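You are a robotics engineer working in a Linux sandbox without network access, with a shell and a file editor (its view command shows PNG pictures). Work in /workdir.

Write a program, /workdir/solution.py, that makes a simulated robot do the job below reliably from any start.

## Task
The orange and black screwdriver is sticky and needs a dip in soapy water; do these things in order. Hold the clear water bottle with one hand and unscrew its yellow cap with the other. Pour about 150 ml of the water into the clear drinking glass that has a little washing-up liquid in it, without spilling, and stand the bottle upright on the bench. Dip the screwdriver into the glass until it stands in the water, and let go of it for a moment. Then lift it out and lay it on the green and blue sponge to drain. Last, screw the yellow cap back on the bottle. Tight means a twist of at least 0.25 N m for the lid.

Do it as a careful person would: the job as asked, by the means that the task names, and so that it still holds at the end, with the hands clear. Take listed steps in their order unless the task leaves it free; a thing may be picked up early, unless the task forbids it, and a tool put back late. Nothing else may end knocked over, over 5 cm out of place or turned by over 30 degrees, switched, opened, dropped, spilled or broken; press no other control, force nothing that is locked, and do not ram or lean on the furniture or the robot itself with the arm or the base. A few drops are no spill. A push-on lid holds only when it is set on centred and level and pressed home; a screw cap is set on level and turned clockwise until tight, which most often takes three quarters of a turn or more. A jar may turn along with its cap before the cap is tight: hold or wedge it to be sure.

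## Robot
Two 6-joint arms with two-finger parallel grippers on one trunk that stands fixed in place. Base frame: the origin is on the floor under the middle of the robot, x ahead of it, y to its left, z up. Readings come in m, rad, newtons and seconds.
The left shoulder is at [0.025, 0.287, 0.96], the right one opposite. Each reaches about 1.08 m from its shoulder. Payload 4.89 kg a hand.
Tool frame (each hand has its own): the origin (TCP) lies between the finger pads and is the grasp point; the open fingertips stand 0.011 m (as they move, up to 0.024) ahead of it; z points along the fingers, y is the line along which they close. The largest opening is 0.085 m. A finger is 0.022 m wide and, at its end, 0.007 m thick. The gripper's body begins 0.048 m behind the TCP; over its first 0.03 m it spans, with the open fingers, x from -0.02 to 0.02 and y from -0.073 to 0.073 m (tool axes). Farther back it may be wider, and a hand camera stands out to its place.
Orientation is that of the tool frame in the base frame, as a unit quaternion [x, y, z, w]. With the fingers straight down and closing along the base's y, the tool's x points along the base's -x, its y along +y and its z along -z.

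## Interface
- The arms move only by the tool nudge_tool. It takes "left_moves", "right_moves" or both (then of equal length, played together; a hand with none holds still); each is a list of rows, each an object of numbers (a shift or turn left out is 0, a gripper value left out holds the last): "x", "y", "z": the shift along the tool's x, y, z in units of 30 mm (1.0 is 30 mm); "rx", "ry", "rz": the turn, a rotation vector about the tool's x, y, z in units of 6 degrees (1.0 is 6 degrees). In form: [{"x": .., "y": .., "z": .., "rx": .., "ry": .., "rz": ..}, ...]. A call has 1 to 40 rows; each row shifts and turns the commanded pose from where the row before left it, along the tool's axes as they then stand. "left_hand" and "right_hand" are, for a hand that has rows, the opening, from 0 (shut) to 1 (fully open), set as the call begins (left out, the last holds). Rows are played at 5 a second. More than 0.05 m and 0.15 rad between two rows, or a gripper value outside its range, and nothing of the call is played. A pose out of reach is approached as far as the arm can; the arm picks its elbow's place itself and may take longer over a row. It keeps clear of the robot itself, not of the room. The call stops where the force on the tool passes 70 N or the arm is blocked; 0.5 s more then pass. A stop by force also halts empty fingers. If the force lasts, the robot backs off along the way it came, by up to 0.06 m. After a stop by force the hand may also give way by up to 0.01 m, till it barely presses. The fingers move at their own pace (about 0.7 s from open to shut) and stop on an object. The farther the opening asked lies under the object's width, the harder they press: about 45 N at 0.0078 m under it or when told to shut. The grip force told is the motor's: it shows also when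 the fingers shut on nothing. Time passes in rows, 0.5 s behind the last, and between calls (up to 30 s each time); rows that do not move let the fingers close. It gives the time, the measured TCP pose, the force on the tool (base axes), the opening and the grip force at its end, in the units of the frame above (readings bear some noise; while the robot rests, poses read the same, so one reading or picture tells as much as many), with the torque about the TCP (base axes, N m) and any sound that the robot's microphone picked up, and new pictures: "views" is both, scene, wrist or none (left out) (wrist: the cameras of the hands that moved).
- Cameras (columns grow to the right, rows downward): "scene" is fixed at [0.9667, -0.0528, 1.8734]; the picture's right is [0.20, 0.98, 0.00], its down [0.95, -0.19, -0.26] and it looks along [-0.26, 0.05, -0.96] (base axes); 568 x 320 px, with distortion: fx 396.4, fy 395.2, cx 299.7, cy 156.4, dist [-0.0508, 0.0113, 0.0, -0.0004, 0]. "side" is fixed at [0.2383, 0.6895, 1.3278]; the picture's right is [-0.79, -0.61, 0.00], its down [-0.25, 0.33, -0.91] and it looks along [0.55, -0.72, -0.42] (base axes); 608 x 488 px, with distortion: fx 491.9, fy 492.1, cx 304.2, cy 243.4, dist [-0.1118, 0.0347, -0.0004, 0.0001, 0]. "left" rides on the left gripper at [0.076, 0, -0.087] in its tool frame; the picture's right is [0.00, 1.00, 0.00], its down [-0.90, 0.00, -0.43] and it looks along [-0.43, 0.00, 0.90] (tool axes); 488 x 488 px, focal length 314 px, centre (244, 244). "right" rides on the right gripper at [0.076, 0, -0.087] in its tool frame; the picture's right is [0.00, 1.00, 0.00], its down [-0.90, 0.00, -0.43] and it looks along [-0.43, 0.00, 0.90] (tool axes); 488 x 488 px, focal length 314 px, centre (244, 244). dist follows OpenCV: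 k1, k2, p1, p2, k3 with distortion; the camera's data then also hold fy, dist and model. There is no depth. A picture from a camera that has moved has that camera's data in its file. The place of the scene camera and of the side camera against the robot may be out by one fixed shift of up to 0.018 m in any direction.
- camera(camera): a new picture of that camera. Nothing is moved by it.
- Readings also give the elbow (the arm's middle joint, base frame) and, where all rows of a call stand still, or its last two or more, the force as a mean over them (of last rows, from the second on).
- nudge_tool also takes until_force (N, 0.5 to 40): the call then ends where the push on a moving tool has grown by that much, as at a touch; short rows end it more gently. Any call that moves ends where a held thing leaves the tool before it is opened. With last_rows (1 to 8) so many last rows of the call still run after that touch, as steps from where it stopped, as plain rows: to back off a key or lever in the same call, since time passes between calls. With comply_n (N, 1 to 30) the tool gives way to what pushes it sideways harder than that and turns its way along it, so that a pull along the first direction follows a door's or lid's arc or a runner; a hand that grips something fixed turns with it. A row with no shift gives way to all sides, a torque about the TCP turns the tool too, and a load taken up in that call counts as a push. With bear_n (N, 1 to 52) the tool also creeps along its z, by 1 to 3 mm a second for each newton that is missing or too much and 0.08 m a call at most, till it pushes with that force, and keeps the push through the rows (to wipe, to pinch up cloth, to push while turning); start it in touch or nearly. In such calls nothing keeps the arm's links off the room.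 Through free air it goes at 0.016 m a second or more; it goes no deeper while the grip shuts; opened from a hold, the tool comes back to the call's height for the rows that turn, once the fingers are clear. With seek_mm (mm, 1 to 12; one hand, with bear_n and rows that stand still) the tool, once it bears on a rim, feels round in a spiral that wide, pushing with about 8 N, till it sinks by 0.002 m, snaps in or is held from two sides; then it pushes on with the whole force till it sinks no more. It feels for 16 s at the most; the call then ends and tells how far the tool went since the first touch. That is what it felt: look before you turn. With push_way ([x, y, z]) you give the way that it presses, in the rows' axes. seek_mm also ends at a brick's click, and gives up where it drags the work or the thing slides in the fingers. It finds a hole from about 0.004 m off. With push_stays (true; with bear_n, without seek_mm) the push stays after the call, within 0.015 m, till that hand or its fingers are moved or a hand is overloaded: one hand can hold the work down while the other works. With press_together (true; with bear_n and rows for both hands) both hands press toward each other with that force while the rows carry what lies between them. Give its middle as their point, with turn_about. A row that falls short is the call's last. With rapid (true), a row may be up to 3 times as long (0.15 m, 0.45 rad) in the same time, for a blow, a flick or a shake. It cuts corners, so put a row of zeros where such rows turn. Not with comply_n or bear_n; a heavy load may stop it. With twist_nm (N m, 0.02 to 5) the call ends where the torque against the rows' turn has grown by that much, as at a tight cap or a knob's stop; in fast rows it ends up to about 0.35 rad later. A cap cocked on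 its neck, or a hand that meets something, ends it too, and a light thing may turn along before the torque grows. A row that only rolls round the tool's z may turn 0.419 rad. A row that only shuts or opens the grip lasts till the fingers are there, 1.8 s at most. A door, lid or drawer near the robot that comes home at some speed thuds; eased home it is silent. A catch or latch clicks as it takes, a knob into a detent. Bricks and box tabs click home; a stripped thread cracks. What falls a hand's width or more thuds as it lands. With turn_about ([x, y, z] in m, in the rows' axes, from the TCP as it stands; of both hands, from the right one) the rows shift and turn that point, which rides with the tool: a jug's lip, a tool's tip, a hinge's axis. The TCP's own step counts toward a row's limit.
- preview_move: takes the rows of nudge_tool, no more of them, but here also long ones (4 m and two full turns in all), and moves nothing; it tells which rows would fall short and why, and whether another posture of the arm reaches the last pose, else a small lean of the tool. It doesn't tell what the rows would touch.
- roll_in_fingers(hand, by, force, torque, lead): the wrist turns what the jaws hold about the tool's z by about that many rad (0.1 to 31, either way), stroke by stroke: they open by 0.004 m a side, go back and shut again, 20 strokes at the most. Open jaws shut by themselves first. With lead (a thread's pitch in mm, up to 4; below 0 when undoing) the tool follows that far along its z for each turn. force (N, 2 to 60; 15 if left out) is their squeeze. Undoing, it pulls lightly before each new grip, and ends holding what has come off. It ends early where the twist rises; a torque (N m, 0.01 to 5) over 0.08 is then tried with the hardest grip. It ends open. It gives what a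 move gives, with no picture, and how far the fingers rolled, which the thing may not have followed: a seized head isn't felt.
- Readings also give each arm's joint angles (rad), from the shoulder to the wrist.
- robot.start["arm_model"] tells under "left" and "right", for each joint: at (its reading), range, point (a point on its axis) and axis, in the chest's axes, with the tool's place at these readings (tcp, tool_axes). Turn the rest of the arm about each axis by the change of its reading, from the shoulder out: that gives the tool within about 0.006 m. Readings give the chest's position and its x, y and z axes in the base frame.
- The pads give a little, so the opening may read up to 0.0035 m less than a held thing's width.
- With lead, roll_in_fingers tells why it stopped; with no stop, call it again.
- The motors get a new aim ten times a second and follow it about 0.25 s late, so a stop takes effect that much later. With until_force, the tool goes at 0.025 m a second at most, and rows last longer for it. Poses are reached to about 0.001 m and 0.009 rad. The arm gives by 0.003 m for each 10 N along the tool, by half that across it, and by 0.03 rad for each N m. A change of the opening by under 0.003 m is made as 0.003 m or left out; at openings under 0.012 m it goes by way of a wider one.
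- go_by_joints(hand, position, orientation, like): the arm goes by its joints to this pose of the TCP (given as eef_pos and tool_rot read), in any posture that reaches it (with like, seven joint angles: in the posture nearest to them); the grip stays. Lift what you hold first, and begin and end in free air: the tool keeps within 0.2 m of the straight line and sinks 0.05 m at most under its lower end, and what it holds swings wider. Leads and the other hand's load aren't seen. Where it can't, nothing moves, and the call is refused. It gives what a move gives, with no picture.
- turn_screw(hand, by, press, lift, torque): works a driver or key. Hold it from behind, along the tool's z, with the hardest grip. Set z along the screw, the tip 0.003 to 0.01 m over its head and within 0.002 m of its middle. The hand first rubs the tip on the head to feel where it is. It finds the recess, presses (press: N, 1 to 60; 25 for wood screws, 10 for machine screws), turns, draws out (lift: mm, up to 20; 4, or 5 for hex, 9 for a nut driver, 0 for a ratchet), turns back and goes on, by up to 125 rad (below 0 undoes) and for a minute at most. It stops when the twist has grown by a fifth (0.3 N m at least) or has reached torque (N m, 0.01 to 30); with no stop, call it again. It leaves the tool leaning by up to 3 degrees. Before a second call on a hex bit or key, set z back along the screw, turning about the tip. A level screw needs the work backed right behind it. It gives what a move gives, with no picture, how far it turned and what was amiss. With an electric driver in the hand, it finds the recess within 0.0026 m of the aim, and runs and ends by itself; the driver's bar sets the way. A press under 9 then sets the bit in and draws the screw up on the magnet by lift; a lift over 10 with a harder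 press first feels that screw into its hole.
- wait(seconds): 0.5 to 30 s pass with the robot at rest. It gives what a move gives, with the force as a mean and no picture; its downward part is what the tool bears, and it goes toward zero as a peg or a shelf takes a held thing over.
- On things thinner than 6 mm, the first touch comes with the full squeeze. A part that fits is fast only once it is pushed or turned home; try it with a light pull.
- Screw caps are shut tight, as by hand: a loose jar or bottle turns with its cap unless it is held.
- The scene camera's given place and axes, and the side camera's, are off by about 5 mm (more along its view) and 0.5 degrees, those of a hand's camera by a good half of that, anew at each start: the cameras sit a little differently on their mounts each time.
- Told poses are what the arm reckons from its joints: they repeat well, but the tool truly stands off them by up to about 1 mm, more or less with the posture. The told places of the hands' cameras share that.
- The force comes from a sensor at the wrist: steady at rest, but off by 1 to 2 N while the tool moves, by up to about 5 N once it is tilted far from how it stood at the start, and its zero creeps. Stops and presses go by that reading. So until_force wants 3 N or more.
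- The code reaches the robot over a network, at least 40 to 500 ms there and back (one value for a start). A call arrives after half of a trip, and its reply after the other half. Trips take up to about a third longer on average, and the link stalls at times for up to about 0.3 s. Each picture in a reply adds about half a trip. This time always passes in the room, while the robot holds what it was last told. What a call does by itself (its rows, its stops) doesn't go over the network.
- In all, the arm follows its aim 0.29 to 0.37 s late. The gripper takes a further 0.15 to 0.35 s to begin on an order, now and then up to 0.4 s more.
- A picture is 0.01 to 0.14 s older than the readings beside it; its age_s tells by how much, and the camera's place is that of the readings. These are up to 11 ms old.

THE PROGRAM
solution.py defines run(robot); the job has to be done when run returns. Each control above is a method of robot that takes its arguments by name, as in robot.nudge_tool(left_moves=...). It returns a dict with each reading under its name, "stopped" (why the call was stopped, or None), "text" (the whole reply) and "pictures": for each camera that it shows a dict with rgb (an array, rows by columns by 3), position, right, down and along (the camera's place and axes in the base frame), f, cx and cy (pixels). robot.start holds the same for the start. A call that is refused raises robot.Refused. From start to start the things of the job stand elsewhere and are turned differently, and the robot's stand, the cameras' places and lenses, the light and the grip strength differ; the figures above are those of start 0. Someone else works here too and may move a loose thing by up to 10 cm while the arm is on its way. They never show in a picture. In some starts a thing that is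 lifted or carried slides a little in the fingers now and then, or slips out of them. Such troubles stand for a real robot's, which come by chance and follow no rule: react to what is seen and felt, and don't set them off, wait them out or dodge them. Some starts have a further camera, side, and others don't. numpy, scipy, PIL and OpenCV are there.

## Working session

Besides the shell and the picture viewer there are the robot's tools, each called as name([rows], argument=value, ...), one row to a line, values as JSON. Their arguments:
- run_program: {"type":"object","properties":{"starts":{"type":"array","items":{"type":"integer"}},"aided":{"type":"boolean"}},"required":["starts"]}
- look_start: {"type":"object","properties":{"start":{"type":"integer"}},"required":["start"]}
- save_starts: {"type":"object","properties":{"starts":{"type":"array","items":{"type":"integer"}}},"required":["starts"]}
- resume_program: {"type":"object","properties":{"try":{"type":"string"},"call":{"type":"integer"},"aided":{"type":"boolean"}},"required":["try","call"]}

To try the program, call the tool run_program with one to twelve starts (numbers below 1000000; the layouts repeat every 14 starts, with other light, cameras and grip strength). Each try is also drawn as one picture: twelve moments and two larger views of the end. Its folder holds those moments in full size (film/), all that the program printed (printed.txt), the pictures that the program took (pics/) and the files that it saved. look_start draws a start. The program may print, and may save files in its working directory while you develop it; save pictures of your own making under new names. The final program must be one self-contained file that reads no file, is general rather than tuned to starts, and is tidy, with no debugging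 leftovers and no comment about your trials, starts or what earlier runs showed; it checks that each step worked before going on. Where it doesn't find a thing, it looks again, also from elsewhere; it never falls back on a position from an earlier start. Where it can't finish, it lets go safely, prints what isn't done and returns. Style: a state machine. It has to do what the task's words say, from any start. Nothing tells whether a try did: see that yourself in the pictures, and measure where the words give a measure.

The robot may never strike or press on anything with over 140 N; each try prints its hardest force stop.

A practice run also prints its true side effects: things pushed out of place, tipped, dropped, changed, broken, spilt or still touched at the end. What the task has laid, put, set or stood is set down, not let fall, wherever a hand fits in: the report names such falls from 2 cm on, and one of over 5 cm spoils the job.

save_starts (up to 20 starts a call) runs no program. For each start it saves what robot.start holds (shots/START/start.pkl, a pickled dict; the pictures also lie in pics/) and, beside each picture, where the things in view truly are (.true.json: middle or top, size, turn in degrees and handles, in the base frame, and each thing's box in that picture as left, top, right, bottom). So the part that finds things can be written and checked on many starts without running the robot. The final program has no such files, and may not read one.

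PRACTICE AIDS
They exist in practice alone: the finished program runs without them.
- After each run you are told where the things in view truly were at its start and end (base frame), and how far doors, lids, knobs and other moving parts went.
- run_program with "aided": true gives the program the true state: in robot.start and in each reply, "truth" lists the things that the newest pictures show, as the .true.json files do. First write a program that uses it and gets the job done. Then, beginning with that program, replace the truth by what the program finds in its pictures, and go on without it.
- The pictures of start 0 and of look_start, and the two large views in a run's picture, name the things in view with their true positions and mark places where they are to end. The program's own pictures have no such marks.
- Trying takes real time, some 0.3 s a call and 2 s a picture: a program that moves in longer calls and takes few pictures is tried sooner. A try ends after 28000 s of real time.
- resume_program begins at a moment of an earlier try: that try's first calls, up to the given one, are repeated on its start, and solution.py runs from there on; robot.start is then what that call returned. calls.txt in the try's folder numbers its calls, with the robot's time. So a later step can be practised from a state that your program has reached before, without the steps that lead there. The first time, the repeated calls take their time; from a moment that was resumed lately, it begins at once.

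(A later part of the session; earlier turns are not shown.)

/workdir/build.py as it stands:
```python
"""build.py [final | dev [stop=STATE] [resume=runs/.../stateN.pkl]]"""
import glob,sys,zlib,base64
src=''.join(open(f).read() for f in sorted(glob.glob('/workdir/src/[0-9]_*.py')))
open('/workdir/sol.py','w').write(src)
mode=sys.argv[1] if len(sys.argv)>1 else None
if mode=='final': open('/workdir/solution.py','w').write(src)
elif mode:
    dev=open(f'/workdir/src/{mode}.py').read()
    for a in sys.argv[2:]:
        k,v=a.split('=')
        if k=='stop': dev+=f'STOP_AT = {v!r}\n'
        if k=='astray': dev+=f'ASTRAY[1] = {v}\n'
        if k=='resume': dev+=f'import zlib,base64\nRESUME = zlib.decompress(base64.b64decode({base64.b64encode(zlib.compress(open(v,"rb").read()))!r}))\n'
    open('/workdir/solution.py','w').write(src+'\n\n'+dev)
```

```bash
cd /workdir && cat src/4_job.py
```

```text
# ---------------------------------------------------------------- the job

class State(Enum):
    """Each state's value names the method of Job that carries it out."""
    SURVEY = "survey"
    SEARCH = "search"
    HOLD_BOTTLE = "hold_bottle"
    STEADY_BOTTLE = "steady_bottle"
    UNSCREW = "unscrew"
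    PUT_CAP_DOWN = "put_cap_down"
    POUR = "pour"
    STAND_BOTTLE = "stand_bottle"
    TAKE_DRIVER = "take_driver"
    DIP = "dip"
    DRAIN = "drain"
    TAKE_CAP = "take_cap"
    SCREW_ON = "screw_on"
    CLEAR_HANDS = "clear_hands"
    DONE = "done"


MOST_SETBACKS, MOST_VISITS, POSTURE_COST, LOW_CLUTTER = 6, 20, 0.3, 0.028
Transfer = namedtuple("Transfer", "risk pick grip place")


class Job:
    """The state machine. A state records what it has achieved once it has checked it, and the next
    state follows from that record, so a setback leads back to whichever step is still to be done."""

    def __init__(self, robot):
        self.rig = Rig(robot)
        self.eyes, self.bench = Eyes(self.rig), Bench(self.rig)
        self.things = self.bench.things
        self.holder, self.capper = self.rig.arms
        self.missing = {}  # name: the pose at which it was last known, or None
        self.driver_rest = "bench"
        self.surface = SOAP_LEVEL
        self.capped, self.jammed, self.turned = True, False, 0.0
        self.steady = False  # the held bottle stands where the other hand can work on its cap
        self.slipped = False  # the held bottle has moved in the fingers and is to be taken anew
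        self.crowded = False  # the standing bottle may be in the way
        self.overviews = 0
        self.opened = self.poured = self.dipped = self.tight = self.clear = False

    @property
    def drained(self):
        """Whether the dipped screwdriver lies with its balance well inside the sponge."""
        lies = self.driver_rest == "sponge" and "driver" in self.things and "driver" not in self.missing
        return self.dipped and lies and self.over_sponge(self.things["driver"], 0.008)

    def over_sponge(self, driver, margin=0.0):
        balance = apply(np.linalg.inv(self.things["sponge"]) @ driver, DRIVER_BALANCE * UP[None])[0]
        return all(np.abs(balance[:2]) < np.divide(SPONGE_SIZE[:2], 2) - margin)

    def next_state(self):
        if self.bench.room is None:
            return State.SURVEY
        if self.missing:
            return State.SEARCH
        if self.holder.holds("bottle") and self.slipped:
            return State.STAND_BOTTLE
        if not self.poured:
            if not self.holder.holds("bottle"):
                return State.HOLD_BOTTLE
            if self.capped:
                return State.UNSCREW if self.steady else State.STEADY_BOTTLE
            return State.PUT_CAP_DOWN if self.capper.holds("cap") else State.POUR
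        if not self.drained:
            if self.holder.holds("bottle"):
                return State.STAND_BOTTLE
            if self.carrier() is None:
                return State.HOLD_BOTTLE if self.crowded else State.TAKE_DRIVER
            return State.DRAIN if self.dipped else State.DIP
        if not self.tight:
            if not self.holder.holds("bottle"):
                return State.HOLD_BOTTLE
            if not self.steady:
                return State.STEADY_BOTTLE
            if self.jammed:
                return State.UNSCREW
            if self.capper.holds("cap"):
                return State.PUT_CAP_DOWN if abs(upright_slant(self.capper.load.pose)) > 0.3 else State.SCREW_ON
            return State.SCREW_ON if self.capped else State.TAKE_CAP
        return State.DONE if self.clear else State.CLEAR_HANDS

    def run(self):
        setbacks, visits = Counter(), Counter()
        state = self.next_state()
        while state is not State.DONE and setbacks[state] < MOST_SETBACKS and visits[state] < MOST_VISITS:
            visits[state] += 1
            print(state.name)
            try:
                getattr(self, state.value)()
                setbacks[state] = 0
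            except Setback as setback:
                setbacks[state] += MOST_SETBACKS if isinstance(setback, Impasse) else 1
                print(f"  setback: {setback}")
                self.recover(setback)
            state = self.next_state()
        if state is not State.DONE:
            self.let_go()
        self.report()

    def report(self):
        stood = self.poured and "bottle" in self.things and "bottle" not in self.missing
        steps = {"unscrewing the cap": self.opened, "pouring the water": self.poured,
                 "standing the bottle down": stood, "dipping the screwdriver": self.dipped,
                 "laying the screwdriver on the sponge": self.drained, "screwing the cap on": self.tight,
                 "clearing the hands": self.clear}
        left = [step for step, done in steps.items() if not done]
        print("Not done: " + "; ".join(left) + "." if left
              else f"Done, with about {glass_volume(self.surface):.0f} ml poured.")

    def recover(self, setback):
        """Note what has fallen and which poses have failed, and take the empty hands out of the way."""
        self.bench.failures += [arm.pose for arm in self.rig.arms]
        if isinstance(setback, Dropped):
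            self.missing[setback.name] = None
            if setback.name == "driver":
                self.driver_rest = "bench"
        for arm in self.rig.arms:
            if arm.load is None:
                with suppress(Setback):
                    self.park(arm)

    def let_go(self):
        """Set down whatever is held and take both hands away."""
        ways = {"bottle": self.stand_bottle, "cap": self.put_cap_down, "driver": self.put_driver_down}
        for arm in (self.capper, self.holder):
            with suppress(Setback):
                if arm.load is not None:
                    ways[arm.load.name]()
            with suppress(Setback):
                if arm.load is not None:
                    self.rig.follow(arm, raised(arm.pose, BENCH + 0.01 - arm.pose[2, 3]), step=0.005, touch=4)
                    self.rig.release(arm, FULL_OPENING)
                    self.rig.follow(arm, backed(arm.pose, 0.08))
            with suppress(Setback):
                self.park(arm)

    # ---- moving

    def carrier(self):
        return next((arm for arm in self.rig.arms if arm.holds("driver")), None)

    def go(self, arm, goal, flipped=None):
        if flipped is not None and flipped != arm.flipped:
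            self.park(arm)
            self.rig.change_posture(arm, flipped)
        try:
            self.rig.follow(arm, self.bench.route(arm, goal), step=0.035 if arm.load is None else 0.02)
        except Setback:
            self.bench.failures.append(goal)
            raise

    def park(self, arm):
        home = arm.home(arm.flipped)
        if length(place_of(home - arm.pose)) > 0.01:
            self.go(arm, home)

    def plan(self, arm, paths, opening, costs=0.0, postures=(False, True), **conditions):
        """The safest of the paths; a setback if none is free. A hand that holds something keeps its posture."""
        plan = safest(self.bench.plan(arm, flipped, paths, opening, arm.load,
                                      costs=costs + POSTURE_COST * (flipped != arm.flipped), **conditions)
                      for flipped in (postures if arm.load is None else [arm.flipped]))
        if plan is None:
            raise Setback(f"there is no room for the {arm.name} hand")
        return plan

    def reach_for(self, name, plan, opening, slack=0.0):
        """Follow an approach stop by stop, keeping it on the thing as the hand's camera sees it.

        The fingertips may come down on something low, within slack of the end; the hand then stays just over it.
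        """
        arm, planned = plan.arm, self.things[name]
        self.rig.fingers(arm, opening)
        self.go(arm, plan.path[0], plan.flipped)
        try:
            for stop in plan.path[1:]:
                correction = self.confirm(name, [self.eyes.view(arm.name)], planned)
                if self.rig.follow(arm, correction @ stop, step=0.012, touch=7):
                    if length(place_of(correction @ plan.path[-1] - arm.pose)) >= slack:
                        raise Setback(f"the {arm.name} hand met something on its way to the {name}")
                    self.rig.follow(arm, backed(arm.pose, 0.004))
        except Setback:
            self.rig.follow(arm, plan.path[0], step=0.02)
            raise

    def grasp(self, arm, name, width, opening):
        """Shut the fingers on the thing; if its width is not felt, let go and back off."""
        self.rig.fingers(arm, 0.0)
        if not 0.7 * width < arm.opening < 1.2 * width:
            self.rig.release(arm, opening)
            self.rig.follow(arm, backed(arm.pose, 0.08), step=0.02)
            raise Setback(f"the fingers missed the {name}")
        placed = np.linalg.inv(arm.pose) @ self.things.pop(name)
        centred = [1.0, 0.0, 1.0]
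        arm.load = Load(name, axis_pose(place_of(placed) * centred, placed[:3, 2] * centred), arm.opening)

    def set_down(self, arm, goal, way=-UP, force=4.0):
        """Bring the held thing to its goal by touch, coming along the given way."""
        if not (self.rig.follow(arm, moved(goal, -0.02 * way), step=0.005, touch=force + 1)
                or self.rig.follow(arm, moved(goal, 0.025 * way), step=0.002, touch=force)):
            self.rig.follow(arm, moved(goal, -0.04 * way), step=0.01)
            raise Setback(f"the {arm.load.name} did not touch down")

    def put(self, arm, opening):
        """Open the fingers and leave the thing where it is."""
        self.things[arm.load.name] = arm.held_pose()
        self.rig.release(arm, opening)

    # ---- looking

    def neck_marks(self):
        return capped_marks if self.capped else ring_marks

    def appearance(self, name):
        """How the thing is recognised as it now is: first guesses, marks, and the ways it can move."""
        if name == "bottle":
            return round_guesses("yellow", CAP_SEAT, 0.016), bottle_marks(self.neck_marks()), SLIDING
        if name == "cap":
            return cap_guesses, cap_marks, np.vstack([SLIDING, turns(4 * UP)])
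        if name == "glass":
            return round_guesses(liquid_layer(self.surface), self.surface, 0.03), glass_marks(self.surface), SLIDING
        if name == "sponge":
            return sponge_guesses, sponge_marks, SLIDING_AND_TURNING
        return self.driver_appearance(self.driver_rest)

    def driver_appearance(self, rest):
        if rest == "glass":
            return lambda view, near: list(driver_in_glass(self.things["glass"], RESTING_LEAN)), driver_marks, LEANING
        height = HANDLE_RADIUS - 0.001 + (SPONGE_SIZE[2] if rest == "sponge" else 0.0)
        return lying_driver_guesses(height), driver_marks, SLIDING_AND_TURNING

    def past_others(self, name, views):
        """The views without those parts in which the screwdriver or a held thing may hide the named thing."""
        others = {arm.load.name: arm.held_pose() for arm in self.rig.arms if arm.load is not None}
        others.setdefault("driver", self.things.get("driver"))
        balls = [carried(placed, balls_along(PROFILES[other], 0.008))
                 for other, placed in others.items() if other != name and placed is not None]
        return [view.screened(np.vstack([NO_BALLS, *balls])) for view in views]

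    def spot(self, name, views):
        """Update where the thing is from the views; if they do not show it, it is missing."""
        found = locate(self.past_others(name, views), *self.appearance(name), self.things[name])
        if found is None:
            self.missing[name] = self.things[name]
            raise Setback(f"the {name} is not to be seen where it was")
        self.things[name] = cap_way_round(views[0], found, self.things[name]) if name == "cap" else found
        return self.things[name]

    def confirm(self, name, views, planned, noise=0.0):
        """See that the thing is about where a plan had it; gives the motion that takes it from there."""
        seen = self.spot(name, views)
        distance = length(apply(seen - planned, np.outer([0.0, 0.1], UP))).max()
        if distance > 0.025:
            raise Setback(f"the {name} is not where the plan had it")
        if distance < noise:
            seen = self.things[name] = planned
        return pose(place_of(seen), seen[:3, 2], planned[:3, 0]) @ np.linalg.inv(planned)

    def unmoved(self, name, views):
        """Whether the views show the thing where it is thought to be."""
        found = locate(self.past_others(name, views), *self.appearance(name), self.things[name])
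        return found is not None and length(place_of(found - self.things[name])) < 0.012

    def glance(self):
        """Check from above whether anything has been moved."""
        scene = self.eyes.view("scene")
        for name, placed in self.things.items():
            guesses, marks, moves = self.appearance(name)
            view, = self.past_others(name, [scene])
            there = fit([view], marks, placed, moves)
            if there.quality < SURE and math.isfinite(there.distance) and moves is not LEANING:
                other = max((fit([view], marks, guess, moves) for guess in guesses(view, place_of(placed))),
                            key=lambda sighting: sighting.quality, default=there)
                if other.quality > max(SURE + 0.1, there.quality + 0.3):
                    print(f"  the {name} has been moved")
                    self.things[name] = other.pose

    def look_at(self, arm, target, distance, pitches, across, needed):
        """Take a view of the target, from square to across if there is room, clear of the needed spheres."""
        others = np.vstack([needed, self.rig.other(arm).balls_now()])
        tools, alongs = viewpoints(target, distance, np.array(pitches) * DEG)
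        sight_lines = np.insert(target - distance * np.array([[0.7], [0.4]]) * alongs[:, None], 3, 0.015, axis=-1)
        behind = np.insert(on_bench(target + 0.11 * unit(level(alongs)), 0.04), 3, 0.01, axis=-1)[:, None]
        blocking = np.minimum(self.bench.gaps(sight_lines), gaps_between(sight_lines, others))
        costs = 2 * ramp(-blocking.min(axis=1), -0.03, 0.0) + 0.5 * ramp(-self.bench.gaps(behind)[:, 0], -0.03, 0.02)
        self.rig.fingers(arm, FULL_OPENING)
        plan = self.plan(arm, tools[:, None], FULL_OPENING, costs + 1.5 * (alongs @ across) ** 2, others=others)
        self.go(arm, plan.path[0], plan.flipped)
        return self.eyes.view(arm.name)

    def inspect(self, arm, views=()):
        """Update how the held cap or screwdriver sits in the fingers, where it may have slid or swung."""
        views = [*views, self.eyes.view(arm.name)]
        name, placed, (ahead, across, along) = arm.load.name, arm.held_pose(), arm.pose[:3, :3].T
        marks, moves, angles = self.appearance(name)[1], shifts(ahead, along), [0.0]
< truncated lines 299-518 >
            self.rig.release(arm, 0.06)
            self.rig.follow(arm, raised(arm.pose, 0.06))
            raise Setback("the cap has not come off")
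        self.capped, self.jammed, self.turned, self.opened = False, False, 0.0, True
        arm.load = Load("cap", CAP_GRIP, arm.opening)
        self.rig.follow(arm, raised(arm.pose, 0.06), step=0.01)

    def put_cap_down(self):
        arm = self.capper
        self.glance()
        spots = self.bench.spots()
        crowding = sum(np.exp(-gaps_to_posts(np.insert(spots, 3, 0.0, axis=1), posts_of(name, placed)) / 0.05)
                       for name, placed in self.things.items())
        near_edge = np.exp(-(spots[:, 0] - self.bench.edge) / 0.05)
        costs = 3 * crowding + near_edge + 0.3 * length(spots - place_of(arm.pose))
        plan = self.plan(arm, cap_onto(spots, around(8), arm.load.pose), 0.06, np.repeat(costs, 8), near=["bench"])
        self.go(arm, plan.path[0])
        self.rig.follow(arm, raised(plan.path[1], 0.03), step=0.02)
        self.set_down(arm, plan.path[1])
        self.put(arm, 0.06)
        self.things["cap"] = cap_lying(cap_middle(self.things["cap"]), self.things["cap"][:3, 2])
        self.rig.follow(arm, plan.path[0], step=0.02)
        self.spot("cap", [self.eyes.view(arm.name)])

    def take_cap(self):
        arm = self.capper
        self.glance()
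        paths, costs = cap_pick(self.things["cap"])
        try:
            plan = self.plan(arm, paths, 0.06, costs, postures=[False], near=["cap", "bench", "clutter"])
        except Setback:
            self.steady = False
            raise
        self.reach_for("cap", plan, 0.06, LOW_CLUTTER)
        self.grasp(arm, "cap", 0.0316, 0.06)
        self.rig.follow(arm, raised(arm.pose, 0.07), step=0.015)

    def seat_cap(self, seated):
        """Set the held cap on the start of the thread and let it settle there."""
        arm = self.capper
        self.inspect(arm)
        slide = place_of(arm.held_pose() - arm.pose @ CAP_GRIP)
        if length(slide) > 0.008 or slide[2] > 0.004:
            self.put_cap_down()
            raise Setback("the cap has slid in the fingers")

        def on_thread():
            return abs(arm.held_pose()[2, 3] - BENCH - CAP_SEAT - THREAD_RISE) < 0.003

        self.set_down(arm, moved(seated, 2 * THREAD_RISE * UP - slide))
        if not on_thread():
            self.rig.call("nudge_tool", **{arm.name + "_moves": [{"x": 0}] * 3}, bear_n=8, seek_mm=4)
        if not on_thread():
            self.rig.follow(arm, raised(arm.pose, 0.06), step=0.01)
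            self.put_cap_down()
            raise Setback("the cap has not sunk onto the thread")
        centred = moved(seated, level(place_of(arm.held_pose() - seated)) + THREAD_RISE * UP)
        self.rig.release(arm, 0.05)
        self.capped = True
        self.rig.follow(arm, centred)

    def screw_on(self):
        arm, seated = self.capper, self.above_neck()
        if arm.holds("cap"):
            self.seat_cap(seated)
        else:
            self.rig.follow(arm, seated, step=0.015)
        reply = self.rig.call("roll_in_fingers", hand=arm.name, by=14, force=40, torque=TIGHTENING_TORQUE, lead=3)
        self.turned += reply["fingers rolled"]
        self.rig.release(arm, 0.06)
        self.rig.follow(arm, raised(arm.pose, 0.06), step=0.015)
        if "shut on nothing" in (reply["stopped"] or ""):
            self.capped, self.turned = False, 0.0
            raise Dropped("cap")
        if "rose to the torque" not in (reply["stopped"] or ""):
            raise Setback("the cap is not tight yet")
        self.jammed = self.turned < LEAST_TURN
        if self.jammed:
            raise Setback("the cap has jammed before it was home")
        self.tight = True

    # ---- pouring

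    def pour(self):
        arm, watcher = self.holder, self.capper
        self.glance()
        ways = list(itertools.product(heading(around(24)), (1, -1)))
        tilts = np.linspace(0, LAST_TILT, 9)
        paths = holding(np.array([bottle_pouring(self.things["glass"], *way, tilts) for way in ways]), arm.load.pose)
        crossing = ramp(-arm.side * place_of(backed(paths[:, 4], 0.1) - self.things["glass"])[:, 1], -0.16, 0.1)
        way, side = ways[self.plan(arm, paths, arm.opening, 2 * crossing, near=["bench"], others=NO_BALLS).index]

        def tools_at(*angles):
            return holding(bottle_pouring(self.things["glass"], way, side, angles), arm.load.pose)

        planned = self.things["glass"]
        sweep = arm.balls(arm.solve(tools_at(*tilts), arm.flipped), arm.opening, arm.load)
        self.park(watcher)
        self.lift_bottle()
        self.go(arm, tools_at(0.0)[0])
        view = self.look_at(watcher, place_of(planned) + 0.08 * UP, 0.23, (20, 30, 40), way, sweep.reshape(-1, 4))
        self.confirm("glass", [view], planned)
        self.inspect_bottle()

        def tip(tilt, turn):
            now = math.acos(min(1.0, arm.held_pose()[2, 2]))
            self.rig.follow(arm, tools_at(*np.linspace(now, tilt, 24)), step=0.015, turn=turn)

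        try:
            self.fill(tip, view)
        finally:
            if arm.load is not None:
                tip(0.0, 0.1)

    def fill(self, tip, before):
        """Pour in portions; after each, tip back till the stream stops and read the level in the glass."""
        tilts = np.arange(FIRST_TILT, LAST_TILT, DEG)
        kept, level_before = bottle_capacity(tilts), self.surface
        tilt, volume = FIRST_TILT, glass_volume(self.surface)
        while volume < WANTED - 5:
            if self.slipped:
                raise Setback("the bottle has slipped in the fingers")
            if tilt >= tilts[-1]:
                raise Impasse("the bottle gives no more water")
            tip(tilt, 0.05)
            self.rig.wait(2.0)
            tip(tilt - 8 * DEG, 0.05)
            self.rig.wait(1.5)
            self.inspect_bottle()
            view, known = self.eyes.view(self.capper.name), self.surface
            if ring_astray(view, self.holder.held_pose()):
                self.slipped = True
            self.surface = max(known, water_level(before, view, self.things["glass"], level_before))
            if not self.unmoved("glass", [view]):
                self.surface = known
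                raise Setback("the glass is no longer under the bottle")
            rise, volume = glass_volume(self.surface) - volume, glass_volume(self.surface)
            portion = np.clip(WANTED + 3 - volume - rise, -10.0, 38.0)  # about another rise is still to come
            tilt = np.interp(portion - np.interp(tilt, tilts, kept), -kept, tilts)
        self.poured = True

    def stand_bottle(self):
        self.park(self.capper)
        self.glance()
        self.carry_bottle(self.plan_bottle_stand())
        self.crowded = False
        self.leave_bottle()

    def leave_bottle(self):
        """Let go of the standing bottle, back off, and see that it stands."""
        arm = self.holder
        self.put(arm, FULL_OPENING)
        self.rig.follow(arm, side_approach(arm.pose)[1::-1], step=0.02)
        self.spot("bottle", [self.eyes.view(arm.name)])
        self.park(arm)

    # ---- the screwdriver

    def driver_goals(self, goal):
        """Paths of the screwdriver to a goal, what it may touch there, and the opening that frees it."""
        if goal == "glass":
            return driver_into(self.things["glass"]), ["glass", "bench"], FULL_OPENING
        if goal == "sponge":
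            sponge = self.things["sponge"]
            yaws = bearing(sponge[:3, 0]) + np.array([0, 180, -15, 15, 165, 195]) * DEG
            return driver_onto(place_of(sponge)[None] + SPONGE_SIZE[2] * UP, yaws), ["sponge"], 0.055
        return driver_onto(self.bench.spots(0.08), around(8)), ["bench"], 0.055

    def plan_place(self, arm, flipped, grip, goal, others=None, costs=0.0):
        paths, near, opening = self.driver_goals(goal)
        tools = holding(paths, grip)
        tools = np.concatenate([tools, backed(tools[:, -1:], 0.08)], axis=1)
        return self.bench.plan(arm, flipped, tools, opening, Load("driver", grip, 0.0), near, others, costs)

    def plan_transfer(self, rest, goal):
        """The hand, posture and grip that take the screwdriver most safely from its rest to the goal."""
        placed, standing = self.things["driver"], rest == "glass"
        poses = spun(placed, around(16)) if standing else pose(place_of(placed), placed[:3, 2], -UP)[None]
        lift = -0.135 * placed[:3, 2] if standing else 0.09 * UP
        transfers = []
        fetching = goal == "bench" and not standing
        near = ["driver", "bench", "clutter"] if fetching else ["driver", "bench"]
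        for arm, flipped, (cost, grip) in itertools.product(self.rig.arms, (False, True), driver_grips(fetching)):
            tools = holding(poses, grip)
            paths = course(backed(tools, 0.11), backed(tools, 0.05), tools, moved(tools, lift / 2), moved(tools, lift))
            pick = self.bench.plan(arm, flipped, paths, FULL_OPENING if standing else 0.055, None, near, NO_BALLS,
                                   cost + POSTURE_COST * (flipped != arm.flipped))
            if pick is not None:
                with self.bench.supposing("driver", None):
                    place = self.plan_place(arm, flipped, grip, goal, NO_BALLS)
                if place is not None:
                    transfers.append(Transfer(pick.risk + place.risk, pick, grip, place))
        return safest(transfers)

    def plan_lifts(self):
        """For each way in which the screwdriver may lean in the glass, how to get it to the sponge."""
        lifts = []
        for leaning in driver_in_glass(self.things["glass"], RESTING_LEAN):
            with self.bench.supposing("driver", leaning):
                lifts.append(self.plan_transfer("glass", "sponge"))
        return lifts

    def driver_room(self):
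        """Spheres that the screwdriver's remaining moves are likely to sweep."""
        transfers = []
        if self.poured and not self.drained and "driver" in self.things:
            transfers.append(self.plan_transfer(self.driver_rest, "sponge" if self.dipped else "glass"))
            if not self.dipped:
                transfers.append(safest(self.plan_lifts()))
        return np.vstack([NO_BALLS] + [plan.balls for each in transfers if each for plan in (each.pick, each.place)])

    def take_driver(self):
        for arm in self.rig.arms:
            self.park(arm)
        self.glance()
        standing = self.driver_rest == "glass"
        direct = self.plan_transfer(self.driver_rest, "sponge" if self.dipped else "glass")
        transfer = direct or self.plan_transfer(self.driver_rest, "bench")
        if transfer is None:
            self.crowded = True
            raise Setback("there is no room to take the screwdriver")
        pick, opening = transfer.pick, FULL_OPENING if standing else 0.055
        self.reach_for("driver", pick._replace(path=pick.path[:3]), opening, 0.0 if standing else LOW_CLUTTER)
        self.grasp(pick.arm, "driver", 0.031, opening)
        lift = -0.135 * pick.arm.held_pose()[:3, 2] if standing else 0.09 * UP
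        self.rig.follow(pick.arm, moved(pick.arm.pose, lift), step=0.012)
        if standing:
            self.rig.wait(2.0)
        if direct is None:
            self.put_driver_down()

    def hover(self, goal, costs=0.0):
        """Carry the screwdriver to the start of its way to the goal; None if this grip allows no way."""
        arm = self.carrier()
        plan = self.plan_place(arm, arm.flipped, arm.load.pose, goal, costs=costs)
        if plan is not None:
            self.go(arm, plan.path[0])
        return plan

    def dip(self):
        arm = self.carrier()
        watcher, planned = self.rig.other(arm), self.things["glass"]
        plan = self.hover("glass", np.repeat([lift.risk if lift else 10.0 for lift in self.plan_lifts()], SPINS))
        if plan is None:
            return self.put_driver_down()
        standing = plan.path[2] @ arm.load.pose
        view = self.look_at(watcher, place_of(planned) + 0.16 * UP, 0.36, (15, 28, 40), arm.pose[:3, 2], plan.balls)
        standing = self.confirm("glass", [view], planned, noise=0.008) @ standing
        if not self.inspect(arm, [view]):
            return self.put_driver_down()
        standing = pose(place_of(standing), standing[:3, 2], arm.held_pose()[:3, 0])
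        goal = holding(standing, arm.load.pose)
        self.rig.follow(arm, holding(backed(standing, 0.135), arm.load.pose), step=0.015)
        self.set_down(arm, goal, standing[:3, 2])
        if length(place_of(arm.pose - goal)) > 0.02 or not self.unmoved("glass", [self.eyes.view(watcher.name)]):
            self.rig.follow(arm, holding(backed(standing, 0.135), arm.load.pose), step=0.015)
            raise Setback("the screwdriver did not reach the floor of the glass")
        self.put(arm, FULL_OPENING)
        self.driver_rest = "glass"
        self.rig.follow(arm, backed(arm.pose, 0.08), step=0.012)
        self.rig.wait(2.0)
        self.spot("driver", [self.eyes.view(each.name) for each in self.rig.arms])
        self.dipped = True

    def drain(self):
        arm, planned = self.carrier(), self.things["sponge"]
        plan = self.hover("sponge")
        if plan is None:
            return self.put_driver_down()
        resting = plan.path[2] @ arm.load.pose
        self.inspect(arm)
        resting = self.confirm("sponge", [self.eyes.view(arm.name)], planned) @ resting
        self.lay_driver(resting, "sponge")
        if not self.drained:
            raise Setback("the screwdriver does not lie well on the sponge")
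        self.park(arm)

    def put_driver_down(self):
        """Lay the screwdriver on the bench, from where it can be taken anew."""
        plan = self.hover("bench")
        if plan is None:
            raise Setback("there is no place to lay the screwdriver")
        self.lay_driver(plan.path[2] @ plan.arm.load.pose, "bench")

    def lay_driver(self, resting, rest):
        """The handle may roll onto a flat when it is let go, so the open fingers fence it in till it has settled."""
        arm = self.carrier()
        goal = holding(pose(place_of(resting), resting[:3, 2], arm.held_pose()[:3, 0]), arm.load.pose)
        self.rig.follow(arm, raised(goal, 0.035), step=0.015)
        self.set_down(arm, goal, force=3.0)
        self.put(arm, 0.055)
        self.things["driver"], self.driver_rest = resting, rest
        self.rig.wait(6.0)
        self.rig.follow(arm, backed(arm.pose, 0.08), step=0.012)
        self.spot("driver", [self.eyes.view(arm.name)])

    # ---- the end

    def clear_hands(self):
        self.park(self.capper)
        if self.holder.holds("bottle"):
            self.leave_bottle()
        self.clear = True
        self.glance()
        if not self.unmoved("driver", [self.eyes.view("scene")]):
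            self.missing["driver"] = self.things["driver"]


def run(robot):
    Job(robot).run()
```

```bash
cd /workdir && sed -n 295,520p src/4_job.py; python3 build.py dev resume=runs/043_start500509/state22.pkl stop=PUT_CAP_DOWN; sed -n 1,45p runs/043_start500509/log.txt | cut -c1-220
```

```text
        """Update how the held cap or screwdriver sits in the fingers, where it may have slid or swung."""
        views = [*views, self.eyes.view(arm.name)]
        name, placed, (ahead, across, along) = arm.load.name, arm.held_pose(), arm.pose[:3, :3].T
        marks, moves, angles = self.appearance(name)[1], shifts(ahead, along), [0.0]
        if name == "driver":
            swing = 10 * np.concatenate([np.cross(across, place_of(placed - arm.pose)), across])
            moves, angles = np.vstack([shifts(ahead, 0.5 * along), swing]), [0.0, -0.25, 0.25, -0.5, 0.5]
        sighting = fit(views, marks, placed, moves)
        if sighting.quality < SURE:
            for slide, angle in itertools.product(np.arange(-2, 3) * 0.013, angles):
                slip = pose(np.zeros(3), np.array([math.sin(angle), 0.0, math.cos(angle)]), AHEAD)
                other = fit(views, marks, backed(arm.pose @ slip @ arm.load.pose, slide), moves)
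                sighting = max(sighting, other, key=lambda each: each.quality)
        seen = sighting.quality > SURE - 0.1
        if seen and (name == "driver" or length(place_of(sighting.pose - placed)) > 0.003):
            arm.note_grip(sighting.pose)
        return seen

    def inspect_bottle(self):
        """See whether the bottle has slid or swung in the fingers, and how it then sits."""
        arm, band = self.holder, np.ptp(RING[:, 0]) + self.capped * CAP_HEIGHT
        gripped = arm.pose @ BOTTLE_GRIP
        slide, swing = bottle_slip(self.eyes.view(arm.name), gripped, band)
        if slide > 0.008 or abs(swing) > 7 * DEG:
            arm.note_grip(bottle_slipped(gripped, slide, min(swing, WRIST_DIP)))
            self.slipped = True
        if arm.opening < arm.load.width - 0.004:
            self.slipped = True

    def overview(self):
        """Views of the whole bench from above, by each hand that is free, each time from other places."""
        height, shift = ((0.43, 0.0), (0.38, 0.06), (0.47, -0.05))[self.overviews % 3]
        self.overviews += 1
        views = []
        free = [arm for arm in self.rig.arms if arm.load is None]
        for arm in free:
            self.rig.fingers(arm, FULL_OPENING)
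            for y in (0.37, 0.1) if len(free) == 2 else (0.37, 0.1, -0.12):
                with suppress(Setback):
                    place = on_bench([0.68 - max(0.0, -y), (y + shift) * arm.side], height)
                    self.go(arm, pose(place, -UP, -AHEAD), False)
                    views.append(self.eyes.view(arm.name))
            self.park(arm)
        return views

    # ---- finding the things

    def survey(self):
        views = self.overview()
        for arm in self.rig.arms:
            self.eyes.calibrate(arm.name, views)
        scene = self.eyes.view("scene")
        self.missing, sights, errors = {}, [], []
        for name in ("bottle", "glass", "sponge", "driver"):
            guesses, marks, moves = self.appearance(name)
            found = locate(views + [scene], guesses, marks, moves)
            if found is None:
                self.missing[name] = None
                continue
            self.things[name] = found
            seen = locate([scene], guesses, marks, moves, found)
            if seen is not None and length(place_of(found - seen)) < 0.03:
                ray = place_of(found) - scene.place
                sights += [[1, 0, -ray[0] / ray[2]], [0, 1, -ray[1] / ray[2]]]
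                errors += list(place_of(found - seen)[:2])
        if self.missing:
            raise Setback("not found: " + ", ".join(self.missing))
        sights = np.reshape(sights, (-1, 3))
        self.eyes.correct("scene", [], np.linalg.solve(sights.T @ sights + 0.02 * np.eye(3), sights.T @ errors))
        self.bench.chart(views)
        if self.things["bottle"][1, 3] < min(self.things["glass"][1, 3], -0.15):
            self.capper, self.holder = self.rig.arms

    def search(self):
        """Look for what has fallen or was not where it should be: near its last place, then anywhere."""
        views = self.overview() + [self.eyes.view("scene")]
        for name, last in list(self.missing.items()):
            found = self.find_driver(views, last) if name == "driver" else locate(views, *self.appearance(name), last)
            if found is not None:
                self.things[name] = found
                del self.missing[name]
        if self.missing:
            self.missing = dict.fromkeys(self.missing)
            raise Setback("not found: " + ", ".join(self.missing))

    def find_driver(self, views, last):
        """The screwdriver may lie on the bench or on the sponge, or stand in the glass."""
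        for rest in dict.fromkeys([self.driver_rest, "bench", "sponge", "glass"]):
            found = locate(views, *self.driver_appearance(rest), last if rest == self.driver_rest else None)
            if found is not None and (rest == "glass" or self.over_sponge(found) == (rest == "sponge")):
                self.driver_rest = rest
                return found
        return None

    # ---- the bottle and its cap

    def hold_bottle(self):
        """Take the bottle from the side, leaving the room over it to the other hand."""
        arm = self.holder
        self.park(self.capper)
        self.glance()
        place = place_of(self.things["bottle"])
        overhead = np.array([[*place + height * UP, 0.11] for height in (0.37, 0.48)])
        paths = side_approach(holding(upright(place, around(36)), BOTTLE_GRIP))
        crowding = shunning(arm.balls(arm.solve(paths[:, -1], True), FULL_OPENING, None), self.cap_room())
        plan = self.plan(arm, paths, FULL_OPENING, crowding, postures=[True], near=["bottle"],
                         others=np.vstack([overhead, self.capper.balls_now()]))
        self.reach_for("bottle", plan, FULL_OPENING)
        self.grasp_bottle()

    def cap_room(self):
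        """Spheres that the capping hand will sweep when it takes the cap from the bench."""
        plan = None
        if "cap" in self.things:
            paths, costs = cap_pick(self.things["cap"])
            plan = self.bench.plan(self.capper, False, paths, 0.06, None, ["cap", "bench", "clutter"], NO_BALLS, costs)
        return NO_BALLS if plan is None else plan.balls

    def grasp_bottle(self):
        arm, self.steady, self.slipped = self.holder, False, False
        self.grasp(arm, "bottle", 0.061, FULL_OPENING)
        arm.note_grip(upright(place_of(arm.held_pose())))

    def steady_bottle(self):
        """Have the held bottle stand where the other hand can work on its cap."""
        arm = self.holder
        self.park(self.capper)
        plan = self.plan_bottle_stand()
        if not np.allclose(plan.path[1], arm.pose, atol=0.02):
            self.carry_bottle(plan)
            if self.slipped:
                return self.leave_bottle()
            self.put(arm, 0.075)
            self.rig.wait(2.0)
            self.grasp_bottle()
        self.steady = True

    def plan_bottle_stand(self):
        """A place for the held bottle that both hands reach and that leaves room for the later steps."""
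        arm, here, cap_room = self.holder, self.holder.held_pose(), self.cap_room()
        needed = np.vstack([cap_room, self.driver_room()])
        spots = np.vstack([on_bench(place_of(here)), self.bench.spots()])
        body = carried(upright(spots), balls_along(BOTTLE))
        costs = (0.5 * np.exp(-self.bench.gaps(body, ["bench"])[:, 3:].min(axis=1) / 0.02)
                 + 3 * np.exp(-gaps_between(body, needed).min(axis=1) / 0.02) + length(spots - spots[0]))
        best = None
        for index in np.argsort(costs):
            if best is not None and costs[index] > best.risk:
                break
            capping = cap_approach(spots[index] + CAP_SEAT * UP)
            above = self.bench.plan(self.capper, False, capping, 0.06, others=NO_BALLS)
            if above is not None:
                tools = holding(upright(spots[index], bearing(here[:3, 0]) + around(24)), arm.load.pose)
                leaving = side_approach(tools)[:, 1::-1]
                paths = np.concatenate([course(raised(tools, BOTTLE_LIFT), tools), leaving], axis=1)
                steadying = arm.balls(arm.solve(tools, arm.flipped), arm.opening, None)
                crowding = 4 * shunning(steadying, above.balls) + shunning(steadying, cap_room)
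                carrying = 0.5 * (np.arange(24) + index > 0)
                plan = self.bench.plan(arm, arm.flipped, paths, FULL_OPENING, arm.load, ["bench"], NO_BALLS,
                                       costs[index] + above.risk + crowding + carrying)
                best = safest([best, plan])
        if best is None:
            raise Setback("there is no place to stand the bottle")
        return best

    def lift_bottle(self):
        """Have the bottle clear of the bench. If it slips as it is lifted, leave it there to be taken anew."""
        arm, before = self.holder, self.holder.held_pose()
        height = before[2, 3] - BENCH
        self.rig.follow(arm, raised(arm.pose, max(0.0, BOTTLE_LIFT - height)), step=0.01)
        self.inspect_bottle()
        if self.slipped and height < 0.005:
            self.land_bottle(before)
            self.leave_bottle()
            raise Setback("the bottle slipped as it was lifted")

    def land_bottle(self, standing):
        arm = self.holder
        goal = holding(standing, arm.load.pose)
        if self.slipped:
            self.rig.follow(arm, raised(goal, BOTTLE_LIFT), step=0.01, turn=0.06)
        self.set_down(arm, goal, force=5.0)
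        arm.note_grip(upright(place_of(arm.held_pose())))

    def carry_bottle(self, plan):
        arm = self.holder
        standing = plan.path[1] @ arm.load.pose
        self.lift_bottle()
        self.go(arm, raised(holding(standing, arm.load.pose), BOTTLE_LIFT))
        self.inspect_bottle()
        self.land_bottle(standing)

    def above_neck(self):
        """Bring the capping hand over the held bottle; gives the pose in which it grips a seated cap.

        The neck is sighted from opposite sides, which cancels the camera's error.
        """
        arm, holder, planned = self.capper, self.holder, self.holder.held_pose()
        if arm.load is None:
            self.rig.fingers(arm, 0.06)
        with self.bench.supposing("bottle", planned):
            plan = self.plan(arm, cap_approach(place_of(planned) + CAP_SEAT * UP), 0.06, near=["bottle"],
                             others=holder.balls(holder.joints, holder.opening, None))
        self.go(arm, plan.path[0], plan.flipped)
        first = self.sight_neck()
        self.rig.follow(arm, moved(plan.path[:3], place_of(first - planned)), turn=0.14)
        second = self.sight_neck()
        if length(place_of(second - first)) > 0.008:
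            raise Setback("the two sightings of the neck do not agree")
        holder.note_grip(upright(place_of(first + second) / 2))
        return moved(plan.path[-1], place_of(holder.held_pose() - planned))

    def sight_neck(self):
        views = self.past_others("bottle", [self.eyes.view(self.capper.name)])
        found = locate(views, self.appearance("bottle")[0], self.neck_marks(), SLIDING, self.holder.held_pose())
        if found is None or length(place_of(found - self.holder.held_pose())) > 0.03:
            raise Setback("the neck of the bottle is not to be seen")
        return found

    def unscrew(self):
        arm = self.capper
        self.rig.follow(arm, self.above_neck(), step=0.015)
        reply = self.rig.call("roll_in_fingers", hand=arm.name, by=-14, force=40, torque=1.5, lead=-3)
        if "come off" not in (reply["stopped"] or "") or not 0.024 < arm.opening < 0.038:
            self.rig.release(arm, 0.06)
            self.rig.follow(arm, raised(arm.pose, 0.06))
SURVEY
   #1 t=1.0 nudge_tool left {'left_moves': 1, 'left_hand': 1.0} [0.5601 0.2711 1.1383] F [0.  0.2 0.1] w 0.0852 
   #2 t=3.3 nudge_tool left {'left_moves': 7} [0.6798 0.3699 1.1794] F [-0.4  0.1  0.2] w 0.0852 
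   view 0 left
   #4 t=6.5 nudge_tool left {'left_moves': 10} [0.6807 0.1    1.1808] F [-0.1  0.3  0.2] w 0.0852 
   view 1 left
   #6 t=10.4 nudge_tool left {'left_moves': 13} [0.519  0.4403 1.1682] F [ 0.  -0.1  0.2] w 0.0852 
   #7 t=11.4 nudge_tool right {'right_moves': 1, 'right_hand': 1.0} [ 0.5047 -0.2437  1.1517] F [ 0.4 -0.2  0.7] w 0.0852 
   #8 t=14.1 nudge_tool right {'right_moves': 9} [ 0.6797 -0.3698  1.1794] F [-0.3  0.   0.3] w 0.0852 
   view 2 right
   #10 t=17.4 nudge_tool right {'right_moves': 10} [ 0.6794 -0.1     1.1799] F [ 0.2 -0.5 -0.4] w 0.0852 
   view 3 right
   #12 t=21.2 nudge_tool right {'right_moves': 13} [ 0.5196 -0.44    1.17  ] F [1.3 0.4 0.1] w 0.0852 
   view 4 scene
   locate q [0.49, 0.94, 0.0, 0.86, 0.71]
   locate q [0.71]
   locate q [0.0, 0.91, 0.89, 0.89, 0.65]
   locate q [0.64]
   locate q [1.0, 1.0, 0.0, 0.76, 1.0]
   locate q [1.0]
   locate q [0.0, 0.0, 0.75, 0.73, 0.9]
   locate q [0.91]
 after SURVEY #13 cpu 4 {'bottle': [0.779, 0.077], 'glass': [0.79, -0.204], 'sponge': [0.789, 0.301], 'driver': [0.578, -0.324]}
HOLD_BOTTLE
   view 5 scene
   #15 t=26.5 nudge_tool left {'left_moves': 1, 'left_hand': 1.0} [0.5192 0.4399 1.1683] F [ 0.1 -0.2  0.4] w 0.0852 
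   #16 t=30.6 go_by_joints left {} [0.6198 0.4398 1.1695] F [ 1.6  0.7 -2.6] w 0.0852 
   #17 t=33.9 nudge_tool left {'left_moves': 12} [0.6801 0.1614 0.9952] F [ 0.8 -1.1 -3.7] w 0.0852 
   view 6 left
   locate q [0.8]
   spot bottle [0.7796 0.0738 0.75  ] moved [ 1.  -3.4  0. ] err [ 0.6 -3.2  0.5] tilt 0
   #19 t=38.9 nudge_tool left {'left_moves': 8, 'until_force': 7} [0.7371 0.1085 0.9448] F [ 0.6 -0.9 -3.5] w 0.0852 
   view 7 left
   locate q [0.62]
   spot bottle [0.7782 0.0743 0.75  ] moved [-1.3  0.5  0. ] err [-0.8 -2.7  0.5] tilt 0
   #21 t=44.7 nudge_tool left {'left_moves': 10, 'until_force': 7} [0.7779 0.074  0.8447] F [ 0.6 -1.3 -3. ] w 0.0852 
   #22 t=47.0 nudge_tool left {'left_moves': 1, 'left_hand': 0.0} [0.7778 0.0741 0.8449] F [ 1.4 -1.4 -3.8] w 0.0579 
 after HOLD_BOTTLE #22 cpu 5 {'glass': [0.79, -0.204], 'sponge': [0.789, 0.301], 'driver': [0.578, -0.324]}
STEADY_BOTTLE
   #23 t=49.6 nudge_tool left {'left_moves': 7} [0.7784 0.0745 0.8893] F [ 0.7 -1.2 -7. ] w 0.0579 
   view 8 left OFF held bottle [ 1. -3.  6.] tilt 2 vs 0
   #25 t=53.2 nudge_tool left {'left_moves': 11} [0.7149 0.0396 0.8908] F [ 1.1 -0.7 -7. ] w 0.0579 
   view 9 left OFF held bottle [ 1. -1.  6.] tilt 3 vs 0
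   #27 t=55.6 nudge_tool left {'left_moves': 6, 'until_force': 6.0} [0.7141 0.0407 0.865 ] F [ 1.4 -0.9 -7.2] w 0.0579 
   #28 t=58.3 nudge_tool left {'left_moves': 23, 'until_force': 5.0} [0.7147 0.0406 0.8516] F [ 1.4 -0.7 -3.8] w 0.0579 stopped in row 10 (left hand): the force on the tool changed by as much as was asked; the commanded 
```

resume_program(try="039_start500509", call=23, aided=true)

```text
start 500509: the program ran to its end; ended at 144 s after 27 calls; force stops 0; side effects: water is still touched; water/cap is still touched; picture: runs/044_start500509/film.png
truly, at the start (base frame, m): water bottle middle [0.779, 0.077, 0.856], turned -174.0 degrees; drinking glass middle [0.79, -0.205, 0.805], turned -164.0 degrees; repair bench top top [0.96, -0.07, 0.75], turned 0.0 degrees; cross screwdriver middle [0.68, -0.339, 0.765], turned -9.0 degrees; sponge middle [0.79, 0.298, 0.766]; lid middle [0.779, 0.077, 0.96], turned -174.0 degrees
truly, at the end (base frame, m): water bottle middle [0.712, 0.043, 0.857], turned -160.0 degrees; drinking glass middle [0.79, -0.205, 0.805], turned -164.0 degrees; repair bench top top [0.96, -0.07, 0.75], turned 0.0 degrees; cross screwdriver middle [0.68, -0.339, 0.765], turned -9.0 degrees; sponge middle [0.79, 0.298, 0.766]; lid middle [0.711, 0.043, 1.029], turned -160.0 degrees; rechargeable battery middle [0.912, 0.045, 0.76], turned -88.0 degrees; rechargeable battery middle [0.911, 0.075, 0.76], turned -88.0 degrees; battery tray middle [0.91, 0.09, 0.754], turned -88.0 degrees; rechargeable battery middle [0.91, 0.105, 0.76], turned -88.0 degrees; rechargeable battery middle [0.909, 0.135, 0.76], turned -88.0 degrees; solid state drive middle [0.896, -0.1, 0.804], turned -90.0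 degrees; solid state drive middle [0.931, -0.1, 0.804], turned -90.0 degrees; cassette middle [0.88, 0.23, 0.754], turned -94.0 degrees; drive rack middle [0.93, -0.1, 0.764], turned -90.0 degrees; solid state drive middle [0.966, -0.1, 0.804], turned -90.0 degrees
truly, parts that move: tape rewind key slides from 0 (shut) to 4 (open) mm: -0 at the start, -0 to -0 on the way, -0 at the end; tape play key slides from 0 (shut) to 4 (open) mm: -0 at the start, -0 to -0 on the way, -0 at the end; tape stop key slides from 0 (shut) to 4 (open) mm: -0 at the start, -0 to -0 on the way, -0 at the end; tape volume knob turns from 0 (shut) to 270 (open) degrees: 0 at the start, 0 to 0 on the way, 0 at the end
STEADY_BOTTLE
HOLD_BOTTLE
STEADY_BOTTLE
UNSCREW
PUT_CAP_DOWN
```

```bash
cd /workdir && cut -c1-240 runs/044_start500509/log.txt
```

```text
STEADY_BOTTLE
   #23 t=52.5 nudge_tool left {'left_moves': 1} [0.7785 0.0748 0.8897] F [ 1.3 -1.2 -7. ] w 0.0579 
   view 0 left OFF held bottle [ 4. -4. 27.] tilt 16 vs 0
   inspect bottle moved [ 17.5 -14.6 -26.3] deg 14.0 before err [ 3.6 -4.4 27.3] tilt 16 after err [ 1.4 -2.3 -2.1] tilt 16
   #25 t=57.0 nudge_tool left {'left_moves': 15} [0.7214 0.0368 0.9184] F [ 1.1 -0.1 -6.2] w 0.0579 
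   view 1 left
   inspect bottle moved [ 6.4 -3.   2.2] deg 4.0 before err [ 1.1 -2.2 -2.3] tilt 2 after err [ 0.8 -2.1 -0.4] tilt 2
   #27 t=58.9 nudge_tool left {'left_moves': 3} [0.7227 0.0362 0.9157] F [ 1.2  0.2 -6.4] w 0.0579 
   #28 t=61.0 nudge_tool left {'left_moves': 6, 'until_force': 6.0} [0.723  0.0362 0.8907] F [ 0.6 -0.2 -6.2] w 0.0579 
   #29 t=64.5 nudge_tool left {'left_moves': 23, 'until_force': 5.0} [0.7224 0.0365 0.8709] F [ 1.1 -0.5 -6.3] w 0.0579 stopped in row 13 (left hand): the force on the tool changed by as much as was asked; the commanded pose now lies on the
   #30 t=65.9 nudge_tool left {'left_moves': 1, 'left_hand': 1.0} [0.7225 0.0365 0.8712] F [ 0.7 -0.5 -3. ] w 0.0852 
   #31 t=69.6 nudge_tool left {'left_moves': 14} [0.6101 0.09   1.0611] F [ 0.6  0.  -2.9] w 0.0852 
   view 2 left
   locate q [0.87]
   spot bottle [0.7109 0.0409 0.75  ] moved [-4.2  0.4  0. ] err [-0.1 -3.1  0.5] tilt 0
   #33 t=73.6 nudge_tool left {'left_moves': 13} [0.6201 0.4408 1.168 ] F [ 1.2  1.  -2.6] w 0.0852 
 after STEADY_BOTTLE #33 cpu 1 {'glass': [0.79, -0.204], 'sponge': [0.789, 0.301], 'driver': [0.578, -0.324], 'bottle': [0.711, 0.041]}
HOLD_BOTTLE
   view 3 scene
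   #35 t=75.0 nudge_tool left {'left_moves': 1, 'left_hand': 1.0} [0.6201 0.4406 1.1679] F [ 1.5  1.1 -2.6] w 0.0852 
   #36 t=78.6 nudge_tool left {'left_moves': 13} [0.5984 0.1052 0.9959] F [ 0.9 -0.8 -3.9] w 0.0852 
   view 4 left
   locate q [0.86]
   spot bottle [0.7112 0.0413 0.75  ] moved [0.2 0.4 0. ] err [ 0.2 -2.7  0.5] tilt 0
   #38 t=83.5 nudge_tool left {'left_moves': 8, 'until_force': 7} [0.6633 0.0686 0.944 ] F [ 1.2 -1.  -3.8] w 0.0852 
   view 5 left
   locate q [0.63]
   spot bottle [0.7105 0.0411 0.75  ] moved [-0.6 -0.1  0. ] err [-0.5 -2.9  0.5] tilt 0
   #40 t=89.2 nudge_tool left {'left_moves': 10, 'until_force': 7} [0.7109 0.0415 0.8455] F [ 1.3 -0.8 -3.6] w 0.0852 
   #41 t=91.5 nudge_tool left {'left_moves': 1, 'left_hand': 0.0} [0.7109 0.0418 0.8456] F [ 1.  -0.2 -3.7] w 0.0588 
 after HOLD_BOTTLE #41 cpu 2 {'glass': [0.79, -0.204], 'sponge': [0.789, 0.301], 'driver': [0.578, -0.324]}
STEADY_BOTTLE
 after STEADY_BOTTLE #41 cpu 2 {'glass': [0.79, -0.204], 'sponge': [0.789, 0.301], 'driver': [0.578, -0.324]}
UNSCREW
   #42 t=93.1 nudge_tool right {'right_moves': 1, 'right_hand': 0.7058823529411764} [ 0.5206 -0.4406  1.1696] F [ 0.  -0.4  0.6] w 0.0603 
   #43 t=97.8 nudge_tool right {'right_moves': 19} [0.7108 0.0423 1.0379] F [ 0.2 -0.3  0.3] w 0.0603 
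   view 6 right
   locate q [1.0]
   neck err [ 0.4 -0.4 -0.5] tilt 0
   #45 t=104.1 nudge_tool right {'right_moves': 25} [0.7133 0.0427 1.0369] F [-0.3 -0.4 -0.1] w 0.0603 
   view 7 right
   locate q [1.0]
   neck err [-1.7 -0.6  0.5] tilt 0
   #47 t=106.7 nudge_tool right {'right_moves': 6} [0.711  0.0418 0.9771] F [ 0.5 -0.1  0.3] w 0.06 
   #48 t=140.8 roll_in_fingers right {'by': -14, 'force': 40, 'torque': 1.5, 'lead': -3} [0.7109 0.0426 0.985 ] F [ 0.4  0.5 -0.1] w 0.0312 it has come off its thread and is still held
       {'fingers rolled': -6.283, 'strokes': 3} [-0.06, 0.05, 0.0] [-0.41, -0.46, 0.0] [1.9, -1.7, -4.0]
   #49 t=143.4 nudge_tool right {'right_moves': 9} [0.711  0.0428 1.0461] F [ 0.4 -0.4 -0.4] w 0.0312 
 after UNSCREW #49 cpu 2 {'glass': [0.79, -0.204], 'sponge': [0.789, 0.301], 'driver': [0.578, -0.324]}
PUT_CAP_DOWN
```

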